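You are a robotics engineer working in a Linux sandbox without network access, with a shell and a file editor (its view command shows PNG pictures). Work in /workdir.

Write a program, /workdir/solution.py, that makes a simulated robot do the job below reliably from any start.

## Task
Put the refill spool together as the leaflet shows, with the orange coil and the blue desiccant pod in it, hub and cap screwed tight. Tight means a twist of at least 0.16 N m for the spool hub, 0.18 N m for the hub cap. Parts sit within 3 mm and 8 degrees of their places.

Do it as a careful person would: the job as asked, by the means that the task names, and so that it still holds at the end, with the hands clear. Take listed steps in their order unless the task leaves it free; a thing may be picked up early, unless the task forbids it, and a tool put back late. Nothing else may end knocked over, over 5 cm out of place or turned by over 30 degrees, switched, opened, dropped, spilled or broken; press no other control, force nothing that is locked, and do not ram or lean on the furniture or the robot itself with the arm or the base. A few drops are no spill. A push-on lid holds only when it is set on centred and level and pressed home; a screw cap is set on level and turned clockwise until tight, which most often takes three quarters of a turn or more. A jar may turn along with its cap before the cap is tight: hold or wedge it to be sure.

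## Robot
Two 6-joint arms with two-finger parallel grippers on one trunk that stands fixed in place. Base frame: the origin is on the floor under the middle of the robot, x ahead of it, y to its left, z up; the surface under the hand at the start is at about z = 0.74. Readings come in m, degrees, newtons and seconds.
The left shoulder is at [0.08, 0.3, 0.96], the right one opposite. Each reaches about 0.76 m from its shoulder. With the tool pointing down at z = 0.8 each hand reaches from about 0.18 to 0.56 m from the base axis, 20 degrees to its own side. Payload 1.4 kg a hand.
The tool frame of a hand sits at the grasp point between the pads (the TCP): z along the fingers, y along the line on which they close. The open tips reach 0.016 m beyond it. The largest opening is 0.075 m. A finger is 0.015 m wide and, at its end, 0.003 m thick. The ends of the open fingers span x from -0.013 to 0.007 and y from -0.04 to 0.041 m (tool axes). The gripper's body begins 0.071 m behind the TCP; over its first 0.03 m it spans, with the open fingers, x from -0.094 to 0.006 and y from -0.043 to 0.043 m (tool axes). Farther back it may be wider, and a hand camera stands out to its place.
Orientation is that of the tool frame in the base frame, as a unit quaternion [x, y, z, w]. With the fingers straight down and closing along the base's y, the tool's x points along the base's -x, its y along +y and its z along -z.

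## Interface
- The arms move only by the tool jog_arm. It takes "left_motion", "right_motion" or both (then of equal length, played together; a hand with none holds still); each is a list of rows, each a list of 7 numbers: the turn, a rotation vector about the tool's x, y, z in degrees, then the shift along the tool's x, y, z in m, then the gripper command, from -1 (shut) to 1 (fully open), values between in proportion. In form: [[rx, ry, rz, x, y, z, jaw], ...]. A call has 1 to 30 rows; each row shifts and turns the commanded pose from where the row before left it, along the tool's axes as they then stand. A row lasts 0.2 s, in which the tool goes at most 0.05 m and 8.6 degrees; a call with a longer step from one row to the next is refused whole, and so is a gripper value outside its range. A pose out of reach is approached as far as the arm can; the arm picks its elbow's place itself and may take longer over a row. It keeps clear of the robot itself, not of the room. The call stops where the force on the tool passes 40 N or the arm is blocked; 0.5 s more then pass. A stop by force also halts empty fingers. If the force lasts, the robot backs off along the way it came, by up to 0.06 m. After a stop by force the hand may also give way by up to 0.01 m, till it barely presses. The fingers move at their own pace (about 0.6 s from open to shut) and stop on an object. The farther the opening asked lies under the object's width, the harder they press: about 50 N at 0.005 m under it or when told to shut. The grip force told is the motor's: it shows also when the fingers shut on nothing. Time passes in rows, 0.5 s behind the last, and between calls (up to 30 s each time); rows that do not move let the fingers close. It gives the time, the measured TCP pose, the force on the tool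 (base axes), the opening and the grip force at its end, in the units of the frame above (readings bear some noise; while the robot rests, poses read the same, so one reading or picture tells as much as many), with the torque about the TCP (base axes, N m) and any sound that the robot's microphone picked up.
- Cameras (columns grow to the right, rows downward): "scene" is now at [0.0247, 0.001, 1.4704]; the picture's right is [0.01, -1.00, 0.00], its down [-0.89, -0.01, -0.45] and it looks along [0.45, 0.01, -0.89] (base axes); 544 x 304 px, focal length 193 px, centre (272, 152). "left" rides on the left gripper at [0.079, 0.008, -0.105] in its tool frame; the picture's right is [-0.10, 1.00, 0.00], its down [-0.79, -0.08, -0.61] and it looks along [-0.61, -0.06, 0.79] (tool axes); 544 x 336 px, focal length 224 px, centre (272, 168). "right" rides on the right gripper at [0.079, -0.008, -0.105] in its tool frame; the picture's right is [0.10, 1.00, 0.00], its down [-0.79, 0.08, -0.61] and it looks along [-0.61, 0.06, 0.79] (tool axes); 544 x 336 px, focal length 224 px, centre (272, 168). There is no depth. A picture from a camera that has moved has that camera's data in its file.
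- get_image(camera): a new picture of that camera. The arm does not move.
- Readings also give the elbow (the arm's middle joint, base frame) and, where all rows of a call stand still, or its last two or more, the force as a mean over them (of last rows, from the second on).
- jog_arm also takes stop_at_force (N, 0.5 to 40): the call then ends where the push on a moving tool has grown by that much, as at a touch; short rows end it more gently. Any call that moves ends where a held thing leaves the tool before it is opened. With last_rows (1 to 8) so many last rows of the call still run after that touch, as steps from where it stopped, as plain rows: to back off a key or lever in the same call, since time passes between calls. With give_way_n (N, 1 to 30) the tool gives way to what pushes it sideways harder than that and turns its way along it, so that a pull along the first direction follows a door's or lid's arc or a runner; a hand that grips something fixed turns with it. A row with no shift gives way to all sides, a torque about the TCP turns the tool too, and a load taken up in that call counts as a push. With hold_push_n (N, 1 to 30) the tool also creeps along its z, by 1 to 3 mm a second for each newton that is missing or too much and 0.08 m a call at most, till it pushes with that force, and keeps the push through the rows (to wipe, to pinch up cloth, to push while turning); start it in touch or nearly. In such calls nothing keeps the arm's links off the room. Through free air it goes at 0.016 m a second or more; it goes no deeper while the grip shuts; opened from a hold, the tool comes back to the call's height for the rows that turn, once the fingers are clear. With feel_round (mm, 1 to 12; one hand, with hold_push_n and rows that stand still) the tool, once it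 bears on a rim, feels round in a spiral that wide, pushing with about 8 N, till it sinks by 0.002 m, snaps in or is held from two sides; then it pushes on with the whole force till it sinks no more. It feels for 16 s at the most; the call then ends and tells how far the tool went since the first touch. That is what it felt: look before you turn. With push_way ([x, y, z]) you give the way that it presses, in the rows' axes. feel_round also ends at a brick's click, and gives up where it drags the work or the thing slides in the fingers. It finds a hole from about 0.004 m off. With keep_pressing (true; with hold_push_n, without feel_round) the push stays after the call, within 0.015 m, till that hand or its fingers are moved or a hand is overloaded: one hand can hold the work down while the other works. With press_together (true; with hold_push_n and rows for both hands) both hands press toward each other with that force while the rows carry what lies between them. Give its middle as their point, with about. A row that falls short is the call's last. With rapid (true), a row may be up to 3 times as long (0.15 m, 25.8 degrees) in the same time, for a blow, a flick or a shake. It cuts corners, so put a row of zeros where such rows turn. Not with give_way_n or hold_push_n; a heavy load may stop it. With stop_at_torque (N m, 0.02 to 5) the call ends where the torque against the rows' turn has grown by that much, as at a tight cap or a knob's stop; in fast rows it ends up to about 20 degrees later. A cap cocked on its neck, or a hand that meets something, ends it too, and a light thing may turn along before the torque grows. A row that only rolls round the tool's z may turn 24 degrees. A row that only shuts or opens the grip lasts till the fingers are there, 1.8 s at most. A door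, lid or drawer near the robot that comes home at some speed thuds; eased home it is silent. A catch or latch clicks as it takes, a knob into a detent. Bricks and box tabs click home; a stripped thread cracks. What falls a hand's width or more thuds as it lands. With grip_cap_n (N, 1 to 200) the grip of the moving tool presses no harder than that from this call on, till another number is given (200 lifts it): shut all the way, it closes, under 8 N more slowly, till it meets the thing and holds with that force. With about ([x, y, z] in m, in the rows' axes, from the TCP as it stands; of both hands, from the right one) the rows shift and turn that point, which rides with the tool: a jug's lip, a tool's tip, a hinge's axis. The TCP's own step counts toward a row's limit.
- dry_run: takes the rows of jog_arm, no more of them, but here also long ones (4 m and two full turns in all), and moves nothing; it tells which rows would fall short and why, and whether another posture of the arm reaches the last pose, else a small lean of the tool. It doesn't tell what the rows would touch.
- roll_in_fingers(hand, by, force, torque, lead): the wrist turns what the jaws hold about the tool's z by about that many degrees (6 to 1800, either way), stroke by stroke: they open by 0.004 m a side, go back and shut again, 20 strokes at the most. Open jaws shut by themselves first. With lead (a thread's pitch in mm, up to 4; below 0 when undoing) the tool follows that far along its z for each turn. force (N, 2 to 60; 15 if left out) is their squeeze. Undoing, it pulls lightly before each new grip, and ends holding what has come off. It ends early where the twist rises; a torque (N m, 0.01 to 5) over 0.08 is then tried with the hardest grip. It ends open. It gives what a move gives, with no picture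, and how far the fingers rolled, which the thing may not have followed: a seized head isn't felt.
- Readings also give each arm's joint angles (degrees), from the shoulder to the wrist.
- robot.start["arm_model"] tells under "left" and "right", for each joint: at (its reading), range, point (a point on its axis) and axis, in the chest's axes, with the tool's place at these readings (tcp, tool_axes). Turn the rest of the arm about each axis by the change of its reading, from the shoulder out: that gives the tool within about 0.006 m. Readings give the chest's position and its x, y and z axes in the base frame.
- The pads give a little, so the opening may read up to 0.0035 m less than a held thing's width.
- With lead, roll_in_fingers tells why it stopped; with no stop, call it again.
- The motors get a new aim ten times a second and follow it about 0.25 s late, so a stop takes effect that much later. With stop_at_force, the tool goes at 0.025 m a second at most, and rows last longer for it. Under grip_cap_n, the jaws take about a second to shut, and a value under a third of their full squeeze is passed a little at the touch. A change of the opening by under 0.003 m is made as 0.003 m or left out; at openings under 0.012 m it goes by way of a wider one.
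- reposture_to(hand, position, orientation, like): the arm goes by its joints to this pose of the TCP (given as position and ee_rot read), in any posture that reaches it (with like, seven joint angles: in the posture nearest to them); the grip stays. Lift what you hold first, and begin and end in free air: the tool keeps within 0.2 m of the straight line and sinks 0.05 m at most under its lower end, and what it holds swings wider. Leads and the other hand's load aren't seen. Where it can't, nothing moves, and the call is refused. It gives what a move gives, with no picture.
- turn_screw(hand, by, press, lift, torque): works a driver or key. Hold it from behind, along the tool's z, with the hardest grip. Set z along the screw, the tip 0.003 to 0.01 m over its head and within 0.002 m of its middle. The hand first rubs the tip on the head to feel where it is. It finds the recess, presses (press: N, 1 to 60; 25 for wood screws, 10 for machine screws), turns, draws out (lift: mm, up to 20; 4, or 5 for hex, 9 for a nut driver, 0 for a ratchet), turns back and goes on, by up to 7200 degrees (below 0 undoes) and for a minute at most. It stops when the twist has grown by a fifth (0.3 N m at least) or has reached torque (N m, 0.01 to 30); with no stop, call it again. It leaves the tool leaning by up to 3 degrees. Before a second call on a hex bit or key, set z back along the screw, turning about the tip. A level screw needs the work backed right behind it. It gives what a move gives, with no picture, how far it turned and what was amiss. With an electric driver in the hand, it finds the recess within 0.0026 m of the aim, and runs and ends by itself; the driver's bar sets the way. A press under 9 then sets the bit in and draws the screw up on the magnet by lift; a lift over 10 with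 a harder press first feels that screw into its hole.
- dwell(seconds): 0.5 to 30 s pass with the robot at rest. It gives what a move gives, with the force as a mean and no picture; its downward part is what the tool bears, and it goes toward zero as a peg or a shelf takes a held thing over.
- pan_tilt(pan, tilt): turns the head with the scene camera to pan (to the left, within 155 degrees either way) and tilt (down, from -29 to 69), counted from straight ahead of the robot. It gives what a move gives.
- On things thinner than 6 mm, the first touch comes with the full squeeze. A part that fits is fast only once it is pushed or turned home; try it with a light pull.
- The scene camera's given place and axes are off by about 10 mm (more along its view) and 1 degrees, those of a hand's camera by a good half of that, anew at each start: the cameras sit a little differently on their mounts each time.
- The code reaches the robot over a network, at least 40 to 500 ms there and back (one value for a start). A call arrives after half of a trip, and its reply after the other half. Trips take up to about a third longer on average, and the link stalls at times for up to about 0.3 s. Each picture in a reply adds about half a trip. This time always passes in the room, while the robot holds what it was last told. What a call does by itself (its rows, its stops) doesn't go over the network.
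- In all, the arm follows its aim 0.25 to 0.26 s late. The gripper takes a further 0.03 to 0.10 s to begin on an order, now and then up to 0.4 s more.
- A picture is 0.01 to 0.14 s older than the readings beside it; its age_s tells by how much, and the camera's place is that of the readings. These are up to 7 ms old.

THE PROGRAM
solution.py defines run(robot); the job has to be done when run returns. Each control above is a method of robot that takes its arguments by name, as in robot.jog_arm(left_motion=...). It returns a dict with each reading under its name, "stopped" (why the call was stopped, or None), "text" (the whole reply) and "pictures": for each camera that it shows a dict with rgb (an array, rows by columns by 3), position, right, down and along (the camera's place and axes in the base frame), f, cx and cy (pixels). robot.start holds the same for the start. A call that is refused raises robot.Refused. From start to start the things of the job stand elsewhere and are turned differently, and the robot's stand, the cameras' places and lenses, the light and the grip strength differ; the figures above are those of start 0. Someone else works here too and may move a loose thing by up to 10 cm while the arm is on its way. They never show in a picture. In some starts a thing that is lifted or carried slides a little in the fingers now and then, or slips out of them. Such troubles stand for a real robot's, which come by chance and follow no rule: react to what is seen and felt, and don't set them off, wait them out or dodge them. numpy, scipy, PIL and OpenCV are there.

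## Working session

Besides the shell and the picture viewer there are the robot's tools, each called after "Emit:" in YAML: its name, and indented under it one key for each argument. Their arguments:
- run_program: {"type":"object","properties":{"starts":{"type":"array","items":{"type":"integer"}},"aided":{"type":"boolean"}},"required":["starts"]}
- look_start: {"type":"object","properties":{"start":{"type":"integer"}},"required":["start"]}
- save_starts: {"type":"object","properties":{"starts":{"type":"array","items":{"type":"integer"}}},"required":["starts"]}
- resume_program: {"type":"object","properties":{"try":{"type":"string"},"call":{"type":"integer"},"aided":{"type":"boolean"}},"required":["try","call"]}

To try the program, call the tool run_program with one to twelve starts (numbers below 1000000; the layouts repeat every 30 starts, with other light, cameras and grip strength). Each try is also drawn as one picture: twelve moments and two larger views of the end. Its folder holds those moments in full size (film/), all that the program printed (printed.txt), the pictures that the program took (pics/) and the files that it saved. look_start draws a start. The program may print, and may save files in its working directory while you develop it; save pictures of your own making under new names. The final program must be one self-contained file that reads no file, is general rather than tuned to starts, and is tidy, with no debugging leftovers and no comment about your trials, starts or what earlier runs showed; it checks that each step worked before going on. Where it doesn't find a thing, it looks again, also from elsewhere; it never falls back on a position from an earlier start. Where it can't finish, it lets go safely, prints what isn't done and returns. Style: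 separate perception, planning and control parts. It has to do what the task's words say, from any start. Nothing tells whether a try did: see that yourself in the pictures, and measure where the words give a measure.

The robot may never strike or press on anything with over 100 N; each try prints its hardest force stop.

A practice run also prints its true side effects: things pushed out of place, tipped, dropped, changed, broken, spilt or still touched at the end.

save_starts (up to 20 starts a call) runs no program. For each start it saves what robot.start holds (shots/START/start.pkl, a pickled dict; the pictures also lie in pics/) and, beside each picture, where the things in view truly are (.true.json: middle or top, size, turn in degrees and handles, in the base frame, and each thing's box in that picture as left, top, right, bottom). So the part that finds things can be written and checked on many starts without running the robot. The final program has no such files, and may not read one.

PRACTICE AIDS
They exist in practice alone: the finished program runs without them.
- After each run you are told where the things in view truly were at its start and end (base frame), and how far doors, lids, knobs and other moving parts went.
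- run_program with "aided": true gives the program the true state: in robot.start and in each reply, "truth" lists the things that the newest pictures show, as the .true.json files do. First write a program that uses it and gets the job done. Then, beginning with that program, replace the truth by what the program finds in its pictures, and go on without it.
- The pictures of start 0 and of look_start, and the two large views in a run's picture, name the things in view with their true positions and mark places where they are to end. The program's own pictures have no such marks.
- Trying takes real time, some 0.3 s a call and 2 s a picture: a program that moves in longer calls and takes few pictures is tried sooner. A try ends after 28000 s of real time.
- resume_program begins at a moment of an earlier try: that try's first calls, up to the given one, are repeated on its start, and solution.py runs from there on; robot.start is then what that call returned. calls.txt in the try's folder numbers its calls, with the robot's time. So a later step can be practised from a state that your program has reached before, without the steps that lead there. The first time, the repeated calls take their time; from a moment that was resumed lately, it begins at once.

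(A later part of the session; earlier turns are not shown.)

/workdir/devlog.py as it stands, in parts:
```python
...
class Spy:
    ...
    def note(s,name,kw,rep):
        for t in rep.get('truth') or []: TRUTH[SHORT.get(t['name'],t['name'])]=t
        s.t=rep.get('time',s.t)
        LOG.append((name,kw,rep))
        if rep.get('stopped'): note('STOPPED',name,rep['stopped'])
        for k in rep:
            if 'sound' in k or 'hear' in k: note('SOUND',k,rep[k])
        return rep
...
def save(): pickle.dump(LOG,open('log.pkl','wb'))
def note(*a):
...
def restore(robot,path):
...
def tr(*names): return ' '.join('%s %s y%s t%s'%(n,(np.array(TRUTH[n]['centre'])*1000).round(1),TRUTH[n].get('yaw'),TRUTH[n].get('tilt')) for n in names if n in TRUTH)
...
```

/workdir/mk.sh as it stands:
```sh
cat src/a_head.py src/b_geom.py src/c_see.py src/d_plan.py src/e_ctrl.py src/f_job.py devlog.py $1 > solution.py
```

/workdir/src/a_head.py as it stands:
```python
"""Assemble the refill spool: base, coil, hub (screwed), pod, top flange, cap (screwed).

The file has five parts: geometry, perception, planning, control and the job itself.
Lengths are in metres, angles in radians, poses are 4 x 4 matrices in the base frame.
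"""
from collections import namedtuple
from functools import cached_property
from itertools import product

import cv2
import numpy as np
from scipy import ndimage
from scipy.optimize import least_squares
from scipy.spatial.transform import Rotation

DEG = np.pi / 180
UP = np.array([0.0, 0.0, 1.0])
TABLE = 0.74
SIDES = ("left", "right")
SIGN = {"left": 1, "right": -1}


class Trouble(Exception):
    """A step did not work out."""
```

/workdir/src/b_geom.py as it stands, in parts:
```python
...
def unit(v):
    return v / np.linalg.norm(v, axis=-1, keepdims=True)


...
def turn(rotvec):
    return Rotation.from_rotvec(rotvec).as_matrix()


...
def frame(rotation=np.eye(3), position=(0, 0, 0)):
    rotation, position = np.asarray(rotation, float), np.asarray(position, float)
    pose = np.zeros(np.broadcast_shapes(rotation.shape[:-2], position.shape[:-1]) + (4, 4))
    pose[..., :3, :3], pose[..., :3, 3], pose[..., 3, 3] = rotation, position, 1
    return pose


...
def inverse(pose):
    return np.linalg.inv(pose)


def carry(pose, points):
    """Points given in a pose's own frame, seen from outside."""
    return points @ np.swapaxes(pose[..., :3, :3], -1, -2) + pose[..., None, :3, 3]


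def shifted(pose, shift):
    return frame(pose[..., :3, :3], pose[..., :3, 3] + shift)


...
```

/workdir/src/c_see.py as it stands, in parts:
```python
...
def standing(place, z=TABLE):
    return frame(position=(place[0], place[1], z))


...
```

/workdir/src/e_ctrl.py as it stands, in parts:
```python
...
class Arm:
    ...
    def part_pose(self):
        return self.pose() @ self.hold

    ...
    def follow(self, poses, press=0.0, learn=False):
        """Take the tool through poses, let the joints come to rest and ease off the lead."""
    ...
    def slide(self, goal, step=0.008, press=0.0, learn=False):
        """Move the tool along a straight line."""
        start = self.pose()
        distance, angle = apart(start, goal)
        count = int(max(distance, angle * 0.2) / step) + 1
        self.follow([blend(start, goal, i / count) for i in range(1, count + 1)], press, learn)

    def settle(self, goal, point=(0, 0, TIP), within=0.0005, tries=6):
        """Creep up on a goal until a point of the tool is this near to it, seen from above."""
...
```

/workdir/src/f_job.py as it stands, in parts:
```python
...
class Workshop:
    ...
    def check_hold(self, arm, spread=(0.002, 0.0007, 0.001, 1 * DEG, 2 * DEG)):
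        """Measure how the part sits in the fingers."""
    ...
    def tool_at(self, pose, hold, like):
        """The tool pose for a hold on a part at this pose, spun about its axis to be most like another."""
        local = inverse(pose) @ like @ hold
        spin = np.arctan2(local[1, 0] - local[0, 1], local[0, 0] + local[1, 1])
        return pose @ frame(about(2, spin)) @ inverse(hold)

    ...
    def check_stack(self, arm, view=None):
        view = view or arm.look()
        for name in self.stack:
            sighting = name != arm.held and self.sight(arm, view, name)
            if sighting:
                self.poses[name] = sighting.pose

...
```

```bash
cd /workdir; grep -v "sight\|hold" $(ls -d runs/* | tail -1)/out.txt | cut -d' ' -f3- | paste - - - - - | sed 's/\t/ /g; s/  */ /g; s/y-*[0-9.]* t/t/g'; grep hold $(ls -d runs/* | tail -1)/out.txt | cut -c20-56 | paste - - - 
```

```text
('B', (0, 0)) above [-3.6 2.1 2.3] dip [-3.2 -1.7 -2.6] slid [ 2.3 3.4 -8.4] up [ 1.1 4. -18.2] end [ 0.8 2. -14.1] hub [334. 130. 791.] t2 coil [335. 131. 761.] t0
('B', (2, 0)) above [-3.5 -1. 3.4] dip [-3.8 -0.7 -3.1] slid [ 1.8 5.5 -10.5] up [ 0.8 5.6 -19.4] end [ 0.8 3.6 -15.6] hub [333. 133. 790.] t1 coil [333. 134. 761.] t0
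('B', (0, 2)) above [-4.3 2.7 1.5] dip [-3.3 -1.6 -3.7] slid [ 2. 3.9 -9.7] up [ 1.2 3.8 -18.8] end [ 0.8 2. -16.7] hub [331. 137. 789.] t1 coil [332. 138. 761.] t0
('B', (-2, 0)) above [-4.2 1.4 0.7] dip [-3.6 -2.9 -4.2] slid [ 3.3 2.3 -10.6] up [ 2.1 1.8 -19.3] end [ 2. -0.5 -16.6] hub [330. 139. 789.] t1 coil [330. 140. 761.] t0
('B', (0, -2)) above [-4.8 0.5 1.5] dip [-3.5 -1.5 -3.9] slid [-2.7 1.1 -6.5] up [-2.6 -0.7 -3.5] end [-1.6 -1.4 -3.5] hub [329. 135. 805.] t3 coil [331. 139. 761.] t0
('B', (2, 2)) above [-4.1 -0.4 1.2] dip [-4.4 -2.8 -4.3] slid [ -0.7 2.7 -12.1] up [ -0.5 2.8 -19.5] end [ -0.5 0.9 -17.1] hub [330. 142. 789.] t1 coil [330. 142. 761.] t0
('B', (-2, -2)) above [-5.2 -1.2 1.2] dip [-3.5 -5.6 -2.2] slid [ 2.4 5.9 -12.3] up [ 1.5 4.2 -17.8] end [ 1.2 2.2 -16. ] hub [328. 142. 789.] t6 coil [330. 141. 761.] t0
('B', (2, -2)) above [-4.6 -0.7 3.5] dip [-4.2 -4.7 -3. ] slid [ 1.7 6.4 -10.5] up [ 1. 4.8 -17.9] end [ 0.6 3.1 -16.8] hub [329. 141. 789.] t6 coil [330. 140. 761.] t0
('B', (-2, 2)) above [-3.4 -5.2 3.2] dip [-3.7 -6.9 -0.5] slid [ 1.3 -0.2 -8.7] up [ -0. -1. -15.9] end [ 0.5 -1.9 -15.4] hub [328. 142. 792.] t3 coil [329. 142. 761.] t0
('A', (0, 0)) above [ 0.1 -5.8 1.6] dip [-0.3 -2.9 -2.3] rub5 [-1.2 -1.2 -2.4] up [-1.2 -1.2 -2.4] end [-1.2 -1.2 -2.4] hub [329. 139. 805.] t2 coil [329. 141. 761.] t0
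('A', (2, 0)) above [-1.5 -5.6 2. ] dip [-1.4 -3.6 -1.8] rub5 [-1.5 -1.7 -2. ] up [-1.5 -1.7 -2. ] end [-1.5 -1.7 -2. ] hub [332. 138. 805.] t1 coil [329. 141. 761.] t0
('A', (0, 2)) above [-1. -5.7 2.6] dip [-2.1 -2.7 -1.7] rub1 [-2.8 -0.6 -3.4] up [-2.8 -0.6 -3.4] end [ -1.8 -1.2 -14.3] hub [329. 141. 792.] t1 coil [329. 141. 761.] t0
('A', (-2, 0)) above [-1.4 -4.3 2.5] dip [-1.5 -2.6 -1.6] rub5 [-1.1 -0.2 -1.7] up [-1.1 -0.2 -1.7] end [-1.1 -0.2 -1.7] hub [328. 139. 805.] t1 coil [329. 141. 761.] t0
('A', (0, -2)) above [-1.2 -6.4 3.3] dip [-1.3 -2.5 -0.9] rub5 [-1.2 -0.2 -0.8] up [-1.2 -0.2 -0.8] end [-1.2 -0.2 -0.8] hub [329. 137. 805.] t1 coil [329. 141. 761.] t0
('A', (2, 2)) above [-2.3 -0.9 2.2] dip [-2.7 -1.1 -1.4] rub1 [-3.4 0.9 -4.2] up [-3.4 0.9 -4.2] end [ -2.3 0.4 -13.7] hub [329. 141. 792.] t1 coil [329. 141. 761.] t0
('A', (-2, -2)) above [-1.1 -4.9 4.2] dip [-1.5 -1.9 -1.9] rub5 [-2.5 2.2 -1.7] up [-2.5 2.2 -1.7] end [-2.5 2.2 -1.7] hub [324. 140. 805.] t1 coil [329. 141. 761.] t0
('A', (2, -2)) above [-1.8 -0.8 1.4] dip [-1.9 -0.9 -1.9] rub5 [-1. 3.5 -1.9] up [-1. 3.5 -1.9] end [-1. 3.5 -1.9] hub [327. 140. 805.] t0 coil [329. 141. 761.] t0
('A', (-2, 2)) above [-2.2 -6.6 4.3] dip [-2.2 -2.4 -1.5] rub5 [-1. -1.3 -1.7] up [-1. -1.3 -1.7] end [-1. -1.3 -1.7] hub [326. 141. 805.] t0 coil [328. 142. 761.] t0
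66 n55 [ 0.1 -0.2  0.  -0.3 -0.2] at 	.73 n61 [ 0.1  0.1  0.1  0.1 -0.4] at	.70 n58 [ 0.3 -0.1  0.1 -0.3 -0.2] at
.71 n58 [ 0.3  0.   0.  -0.  -0.3] at	.75 n62 [ 0.   0.  -0.   0.1  0. ] at	.77 n63 [-0.2 -1.8  1.2 -2.   0.5] at
.72 n58 [ 0.1 -0.1  0.3 -0.2 -0.8] at	.67 n54 [ 4.1  0.2 -0.4 -0.2 -3.4] at	.65 n52 [ 3.   0.2 -0.3  0.1 -3.4] at
.71 n57 [ 0.2 -0.   0.8  0.3 -2.1] at	.74 n58 [ 1.  -0.2  0.8  0.  -2.9] at	0.71 n56 [ 1.2  0.3  0.1  0.4 -1.6] a
0.62 n53 [ 1.2 -0.1  0.3  0.  -2.1] a	0.66 n60 [ 0.6  0.1  0.3  0.2 -1.2] a	0.61 n59 [ 1.1 -0.1 -0.2 -0.2 -1.1] a
0.69 n66 [ 1.1 -0.  -0.5  0.  -0.8] a	0.56 n54 [ 0.1  0.1  0.1  0.1 -0.3] a	0.76 n74 [ 0.7 -0.1  0.1 -0.2 -0.8] a
```

```bash
cd /workdir; cat > exp10.py <<'E'
def run(robot):
    w=restore(robot,'/workdir/runs/016_start1/hover.pkl');arm=w.arms['left'];like=arm.pose();rim=.038;r=.0203
    try:
      for mode in 'C':
        for err in [(0,0),(2,0),(0,2),(-2,0),(0,-2),(2,2),(-2,-2),(2,-2),(-2,2),(3.5,0),(0,3.5),(-3.5,0),(0,-3.5),(3,3),(-3,-3),(3,-3),(-3,3)]:
            w.check_stack(arm,w.check_hold(arm))
            pose=w.tool_at(standing(w.poses['coil'][:2,3]+np.array(err)/1000,TABLE+rim),arm.hold,like)@arm.hold
            u=unit(like[:3,1]*[1,1,0]);P=pose[:3,3]+r*u;v=np.cross(UP,u)
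            def tool(a,dx,dz): return frame(turn(np.cross(UP,u)*a*DEG),P+(dx*u+dz*UP)/1000)@shifted(pose,-P)@inverse(arm.hold)
            def st(t): 
                p=arm.part_pose();note((mode,err) if t=='above' else '',t,(np.array([u,v,UP])@(carry(p@inverse(pose),P[None])[0]-P)*1000).round(1),tr('hub','coil') if t=='end' else '')
            pt=(inverse(tool(0,0,0))@np.r_[P,1])[:3]
            arm.slide(tool(16,-6,5),.004);arm.settle(tool(16,-6,2),pt,.001,4);st('above')
            arm.slide(tool(16,-6,-3.3),.002);st('dip')
            arm.slide(tool(16,5,-3.5),.0015);st('slid')
            arm.follow([tool(16*(1-s),5-2*s,-3.5-5*s) for s in np.linspace(0,1,20)]);st('up')
            arm.slide(tool(0,0,-14),.002)
            st('end')
            arm.slide(tool(0,0,10),.004)
    except Exception: note(traceback.format_exc())
    finally: save()
E
sh mk.sh exp10.py
```

```text
(no output)
```

Emit:
resume_program:
  try: "016_start1"
  call: 116
  aided: true

```text
start 1: the program ran to its end; ended at 750 s after 186 calls; force stops 0; side effects: sp hub is still touched; picture: runs/026_start1/film.png
truly, at the start (base frame, m): spool base middle [0.336, 0.128, 0.748], turned 176.0 degrees; filament coil middle [0.497, 0.165, 0.757], turned -78.0 degrees; desiccant pod middle [0.41, -0.136, 0.765], turned -91.0 degrees; top flange middle [0.436, -0.269, 0.746], turned -23.0 degrees; spool hub middle [0.335, 0.283, 0.76], turned -92.0 degrees; hub cap middle [0.311, -0.12, 0.75], turned 58.0 degrees
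truly, at the end (base frame, m): spool base middle [0.345, 0.128, 0.748], turned 176.0 degrees; filament coil middle [0.346, 0.128, 0.761], turned -88.0 degrees; desiccant pod middle [0.41, -0.136, 0.765], turned -91.0 degrees; top flange middle [0.436, -0.269, 0.746], turned -23.0 degrees; spool hub middle [0.343, 0.129, 0.812], turned 38.0 degrees; hub cap middle [0.311, -0.12, 0.75], turned 58.0 degrees; spool leaflet middle [0.688, -0.061, 0.873], turned -93.0 degrees
```

```bash
cd /workdir; grep -v "sight\|hold" $(ls -d runs/* | tail -1)/out.txt | cut -d' ' -f3- | paste - - - - - | sed 's/\t/ /g; s/  */ /g; s/y-*[0-9.]* t/t/g'; grep hold $(ls -d runs/* | tail -1)/out.txt | cut -d'[' -f2 | cut -d']' -f1 | paste - - - - 
```

```text
('C', (0, 0)) above [-4.9 -0.1 3.3] dip [-5.1 -1.8 -2.9] slid [ 2.4 0.2 -3.6] up [ 1.6 -0.5 -7.3] end [ 0.4 -0.4 -14.3] hub [336. 128. 791.] t1 coil [337. 128. 761.] t0
('C', (2, 0)) above [-4.6 -2. 2.8] dip [-4.8 -0.4 -3.1] slid [ 0.9 1.7 -3.8] up [ 0. 0.9 -8. ] end [ -0.4 1.5 -15.5] hub [336. 129. 790.] t2 coil [337. 128. 761.] t0
('C', (0, 2)) above [-5.5 -0.3 1.9] dip [-5.5 0.1 -3.6] slid [ 1.1 0.1 -3. ] up [ 0.7 -1.6 -7.4] end [ -1. -1. -15.] hub [336. 130. 790.] t2 coil [337. 129. 761.] t0
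('C', (-2, 0)) above [-5.1 -1.2 2. ] dip [-5.6 -0.7 -4.7] slid [ 2.2 -0.8 -4.2] up [ 1.9 -1.8 -8.3] end [ 0.6 -2. -15.1] hub [335. 130. 790.] t3 coil [337. 129. 761.] t0
('C', (0, -2)) above [-5.7 2.4 0.8] dip [-4.9 0.7 -5.2] slid [ 2.8 1.7 -6.1] up [ 2.6 0.1 -10.4] end [ 1.7 0.1 -15.4] hub [336. 129. 790.] t2 coil [337. 129. 761.] t0
('C', (2, 2)) above [-5.6 -0.1 0.9] dip [-5.6 -0.7 -4.5] slid [-0.3 0.5 -5.6] up [ 0.7 -0.2 -9.8] end [ -0.5 -0.4 -16.3] hub [338. 131. 789.] t2 coil [338. 130. 761.] t0
('C', (-2, -2)) above [-5.7 1.3 1.1] dip [-5.3 -1.6 -5.7] slid [ 3.5 0.3 -6.4] up [ 2.5 -1.3 -10.6] end [ 1.5 -1.4 -15.5] hub [337. 130. 790.] t2 coil [338. 130. 761.] t0
('C', (2, -2)) above [-5.2 -1.9 0.9] dip [-5.3 -1.6 -4. ] slid [ 2.1 2.4 -7.1] up [ 1.3 1.3 -11.6] end [ 0.5 1.2 -17.3] hub [338. 129. 788.] t2 coil [338. 130. 761.] t0
('C', (-2, 2)) above [-6.3 -1.4 0.4] dip [-5. -3.8 -6.7] slid [ 1.3 -2.1 -7. ] up [ 1.1 -3.1 -11.2] end [ -0.1 -3.2 -17.5] hub [337. 130. 788.] t2 coil [338. 130. 761.] t0
('C', (3.5, 0)) above [-4.8 -0.9 -0.1] dip [-4.9 -3.8 -2.4] slid [-3.3 -3.1 -2.9] up [-3.9 -5.3 -1.7] end [-4.8 -5.7 -2.7] hub [341. 124. 805.] t0 coil [339. 130. 761.] t0
('C', (0, 3.5)) above [-6.9 -0.9 0.5] dip [-5.8 -3.6 -7.3] slid [-1.2 -2.6 -7.4] up [ -0.7 -3.2 -11.6] end [ -1.7 -3.9 -15.5] hub [340. 131. 790.] t1 coil [339. 131. 761.] t0
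('C', (-3.5, 0)) above [-5.9 -2.2 1.7] dip [-4.9 -4.5 -6.2] slid [ 1.5 -3. -8. ] up [ 2.2 -4.2 -12.6] end [ 1.4 -3.8 -15.3] hub [338. 130. 790.] t3 coil [339. 131. 761.] t0
('C', (0, -3.5)) above [-5.5 -3.1 1.2] dip [-6.2 -5.6 -3.6] slid [-3.9 -4.9 -4. ] up [-2.3 -6.2 -2. ] end [-1.7 -7.3 -3.3] hub [340. 123. 805.] t0 coil [340. 130. 761.] t0
('C', (3, 3)) above [-5.6 -4. 1. ] dip [-7.1 -0.5 -7.8] slid [-2. 0.5 -9.5] up [ -1.2 -0.8 -13.6] end [ -2.3 -1.2 -16. ] hub [341. 131. 790.] t0 coil [340. 131. 761.] t0
('C', (-3, -3)) above [-7.2 -0.8 -0.7] dip [-7.2 -2. -5.4] slid [-2.2 -1.4 -6.9] up [ 3. -1.9 -11.7] end [ 2.6 -2. -17.7] hub [340. 130. 787.] t2 coil [341. 131. 761.] t0
('C', (3, -3)) above [-5.8 -3.5 1.6] dip [-7.2 0.2 -4. ] slid [-5.3 0.5 -4.5] up [-0.8 -7.5 -1.3] end [ -1.6 -15.3 -1.6] hub [352. 118. 805.] t0 coil [346. 127. 761.] t0
('C', (-3, 3)) above [-6.5 -2.1 2. ] dip [-4.6 -7.7 -4.1] slid [ 1.6 -3.7 -7.7] up [ 2.1 -4.2 -10.7] end [ 0.5 -4.2 -16.5] hub [346. 128. 789.] t1 coil [346. 128. 761.] t0
 0.1 -0.2  0.  -0.3 -0.2	-0.2 -0.1 -0.  -0.3  0.7	 0.  -0.   0.1 -0.1 -0.2	 0.1  0.  -0.1  0.1  0.3
 0.  -0.  -0.  -0.1  0.2	-0.   0.   0.1  0.1 -0.3	 0.1 -0.   0.   0.  -0.3	 0.3  0.1 -0.1  0.2 -0.5
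 0.   0.   0.   0.1 -0.2	-0.  -0.  -0.1 -0.1  0.3	-1.6  0.1  0.4  0.1  1.1	-0.2 -0.1 -0.1 -0.2  1.3
-0.3  0.  -0.  -0.1  1.1	-2.3 -0.5  1.6 -0.1  1.4	-0.5 -0.   0.1  0.   0.8	-0.2 -0.1  0.1 -0.1  0.7
-2.2 -0.1  0.4 -0.1  1.6			
```

```bash
cd /workdir && cat mk.sh && wc -l src/* && cat src/a_head.py src/b_geom.py
```

```text
cat src/a_head.py src/b_geom.py src/c_see.py src/d_plan.py src/e_ctrl.py src/f_job.py devlog.py $1 > solution.py
   26 src/a_head.py
  182 src/b_geom.py
  492 src/c_see.py
  260 src/d_plan.py
  178 src/e_ctrl.py
  417 src/f_job.py
 1555 total
"""Assemble the refill spool: base, coil, hub (screwed), pod, top flange, cap (screwed).

The file has five parts: geometry, perception, planning, control and the job itself.
Lengths are in metres, angles in radians, poses are 4 x 4 matrices in the base frame.
"""
from collections import namedtuple
from functools import cached_property
from itertools import product

import cv2
import numpy as np
from scipy import ndimage
from scipy.optimize import least_squares
from scipy.spatial.transform import Rotation

DEG = np.pi / 180
UP = np.array([0.0, 0.0, 1.0])
TABLE = 0.74
SIDES = ("left", "right")
SIGN = {"left": 1, "right": -1}


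class Trouble(Exception):
    """A step did not work out."""


# ======================================================================================
# Geometry
# ======================================================================================

def unit(v):
    return v / np.linalg.norm(v, axis=-1, keepdims=True)


def wrap(angle):
    return (angle + np.pi) % (2 * np.pi) - np.pi


def turn(rotvec):
    return Rotation.from_rotvec(rotvec).as_matrix()


def turn_of(matrix):
    return Rotation.from_matrix(matrix).as_rotvec()


def about(axis, angle):
    """Rotation matrices about axis 0, 1 or 2 for an angle or an array of angles."""
    angle = np.asarray(angle, float)
    i, j = (axis + 1) % 3, (axis + 2) % 3
    matrix = np.zeros(angle.shape + (3, 3))
    matrix[..., axis, axis] = 1
    matrix[..., i, i] = matrix[..., j, j] = np.cos(angle)
    matrix[..., j, i] = np.sin(angle)
    matrix[..., i, j] = -np.sin(angle)
    return matrix


def frame(rotation=np.eye(3), position=(0, 0, 0)):
    rotation, position = np.asarray(rotation, float), np.asarray(position, float)
    pose = np.zeros(np.broadcast_shapes(rotation.shape[:-2], position.shape[:-1]) + (4, 4))
    pose[..., :3, :3], pose[..., :3, 3], pose[..., 3, 3] = rotation, position, 1
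    return pose


def small_frame(six):
    """The pose with shift six[:3] and rotation vector six[3:]."""
    return frame(turn(six[3:6]), six[:3])


def inverse(pose):
    return np.linalg.inv(pose)


def carry(pose, points):
    """Points given in a pose's own frame, seen from outside."""
    return points @ np.swapaxes(pose[..., :3, :3], -1, -2) + pose[..., None, :3, 3]


def shifted(pose, shift):
    return frame(pose[..., :3, :3], pose[..., :3, 3] + shift)


def raised(pose, height):
    return shifted(pose, height * UP)


def blend(a, b, share):
    rotation = a[:3, :3] @ turn(share * turn_of(a[:3, :3].T @ b[:3, :3]))
    return frame(rotation, a[:3, 3] + share * (b[:3, 3] - a[:3, 3]))


def apart(a, b):
    """Distance and angle between two poses."""
    return np.linalg.norm(a[:3, 3] - b[:3, 3]), np.linalg.norm(turn_of(a[:3, :3].T @ b[:3, :3]))


def swing(start, end):
    """The least rotation that takes one unit vector to another."""
    normal = np.cross(start, end)
    sine = np.linalg.norm(normal)
    if sine < 1e-9:
        return np.eye(3) if start @ end > 0 else about(0, np.pi)
    return turn(normal / sine * np.arctan2(sine, start @ end))


def tool_axes(yaw, lean):
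    """Fingers down, facing along yaw and leaning forward (away from the camera) by lean."""
    return about(2, yaw) @ about(1, np.pi - np.asarray(lean, float))


class Kinematics:
    """Closed-form kinematics of one arm, with angles counted from its square posture."""

    SQUARE = np.array([0, 0, 90, 90, 90, 0]) * DEG

    def __init__(self, model, chest):
        joints = [i for i, axis in enumerate(model["axis"]) if np.linalg.norm(axis) > 0.5]
        pose, points = frame(position=chest), []
        for i, square in zip(joints, self.SQUARE):
            point = np.array(model["point"][i])
            points.append(carry(pose, point[None])[0])
            rotation = turn(unit(np.array(model["axis"][i])) * (square - model["at"][i] * DEG))
            pose = pose @ frame(rotation, point - rotation @ point)
        tcp = carry(pose, np.array([model["tcp"]]))[0]
        self.root = np.append(points[0][:2], points[1][2])
        wrist = np.array([points[5][0], points[5][1], points[4][2]])
        self.links = np.diff([self.root, points[1], points[2], points[3], wrist], axis=0) * [1, 0, 1]
        self.hand = tool_axes(0, 0).T @ (tcp - wrist) * [1, 0, 1]
        self.limits = np.array([model["range"][i] for i in joints]) * DEG - self.SQUARE[:, None]
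        self.straight = np.arctan2(self.links[2, 2], self.links[2, 0]) - np.pi / 2

    def _chain(self, q):
        """Points on the six axes, the axes' directions and the tool pose."""
        q = np.asarray(q, float)
        plane = about(2, q[..., 0])
        pitches = np.cumsum(q[..., 1:4], axis=-1)
        turns = [plane] + [plane @ about(1, pitches[..., i]) for i in range(3)]
        points = [self.root + 0 * q[..., :3]]
        for rotation, link in zip(turns, self.links):
            points.append(points[-1] + rotation @ link)
        wrist = turns[3] @ about(0, q[..., 4])
        rotation = wrist @ about(2, q[..., 5]) @ tool_axes(0, 0)
        axes = [plane[..., 2]] + [plane[..., 1]] * 3 + [wrist[..., 0], wrist[..., 2]]
        return points + points[-1:], axes, frame(rotation, points[-1] + rotation @ self.hand)

    def forward(self, q):
        return self._chain(q)[2]

    def joint_torques(self, q, point, force, torque=np.zeros(3)):
        """What each joint has to give for a force at a point, and a torque."""
        points, axes, _ = self._chain(q)
        return np.array([a @ (np.cross(point - p, force) + torque) for p, a in zip(points, axes)])

    def backward(self, pose):
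        """Joint angles for poses (elbow up); the elbow is straight where they are too far."""
        rotation = pose[..., :3, :3]
        wrist = pose[..., :3, 3] - rotation @ self.hand - self.root
        heading = np.arctan2(wrist[..., 1], wrist[..., 0])
        local = about(2, -heading) @ rotation @ tool_axes(0, 0).T
        pitch = np.arctan2(local[..., 0, 2], local[..., 2, 2])
        tilt = -np.arcsin(np.clip(local[..., 1, 2], -1, 1))
        roll = np.arctan2(local[..., 1, 0], local[..., 1, 1])
        drop = about(1, pitch) @ self.links[3]
        out = np.hypot(wrist[..., 0], wrist[..., 1]) - self.links[0, 0] - drop[..., 0]
        up = wrist[..., 2] - drop[..., 2]
        upper, fore = np.linalg.norm(self.links[1:3], axis=1)
        bend = np.arccos(np.clip((out ** 2 + up ** 2 - upper ** 2 - fore ** 2) / (2 * upper * fore), -1, 1))
        shoulder = np.arctan2(out, up) - np.arctan2(fore * np.sin(bend), upper + fore * np.cos(bend))
        elbow = bend + self.straight
        return np.stack([heading, shoulder, elbow, pitch - shoulder - elbow, tilt, roll], axis=-1)

    def margin(self, q):
        """How far joint angles stay from their limits and from the stretched elbow."""
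        to_limits = np.minimum(q - self.limits[:, 0], self.limits[:, 1] - q).min(axis=-1)
        return np.minimum(to_limits, 0.5 * (q[..., 2] - self.straight - 12 * DEG))


class ArmModel:
    """Kinematics plus the errors of the readings: joint zeros, a misplaced root and hand."""

    SPREAD = np.concatenate([np.array([0.7, 1.2, 1.2, 3, 3, 3]) * DEG,
                             [0.012, 0.008, 0.008, 0.5 * DEG, 1.0 * DEG, 0.5 * DEG],
                             [0.001, 0.001, 0.003, 0.4 * DEG, 0.4 * DEG, 0.4 * DEG]])

    def __init__(self, kinematics, errors=np.zeros(18)):
        self.kinematics, self.errors = kinematics, errors
        root = frame(position=kinematics.root)
        self._root = root @ small_frame(errors[6:12]) @ inverse(root)
        self._hand = small_frame(errors[12:18])

    def forward(self, q):
        return self._root @ self.kinematics.forward(q + self.errors[:6]) @ self._hand

    def backward(self, pose):
        return self.kinematics.backward(inverse(self._root) @ pose @ inverse(self._hand)) - self.errors[:6]

    def margin(self, pose):
        """Room in the joints at tool poses; below zero they are out of reach."""
        q = self.backward(pose)
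        return np.minimum(self.kinematics.margin(q), self.kinematics.margin(q + self.errors[:6]))

    def heading(self, point):
        """The direction in which the arm points to get to a place."""
        way = np.asarray(point)[..., :2] - self.kinematics.root[:2]
        return np.arctan2(way[..., 1], way[..., 0])
```

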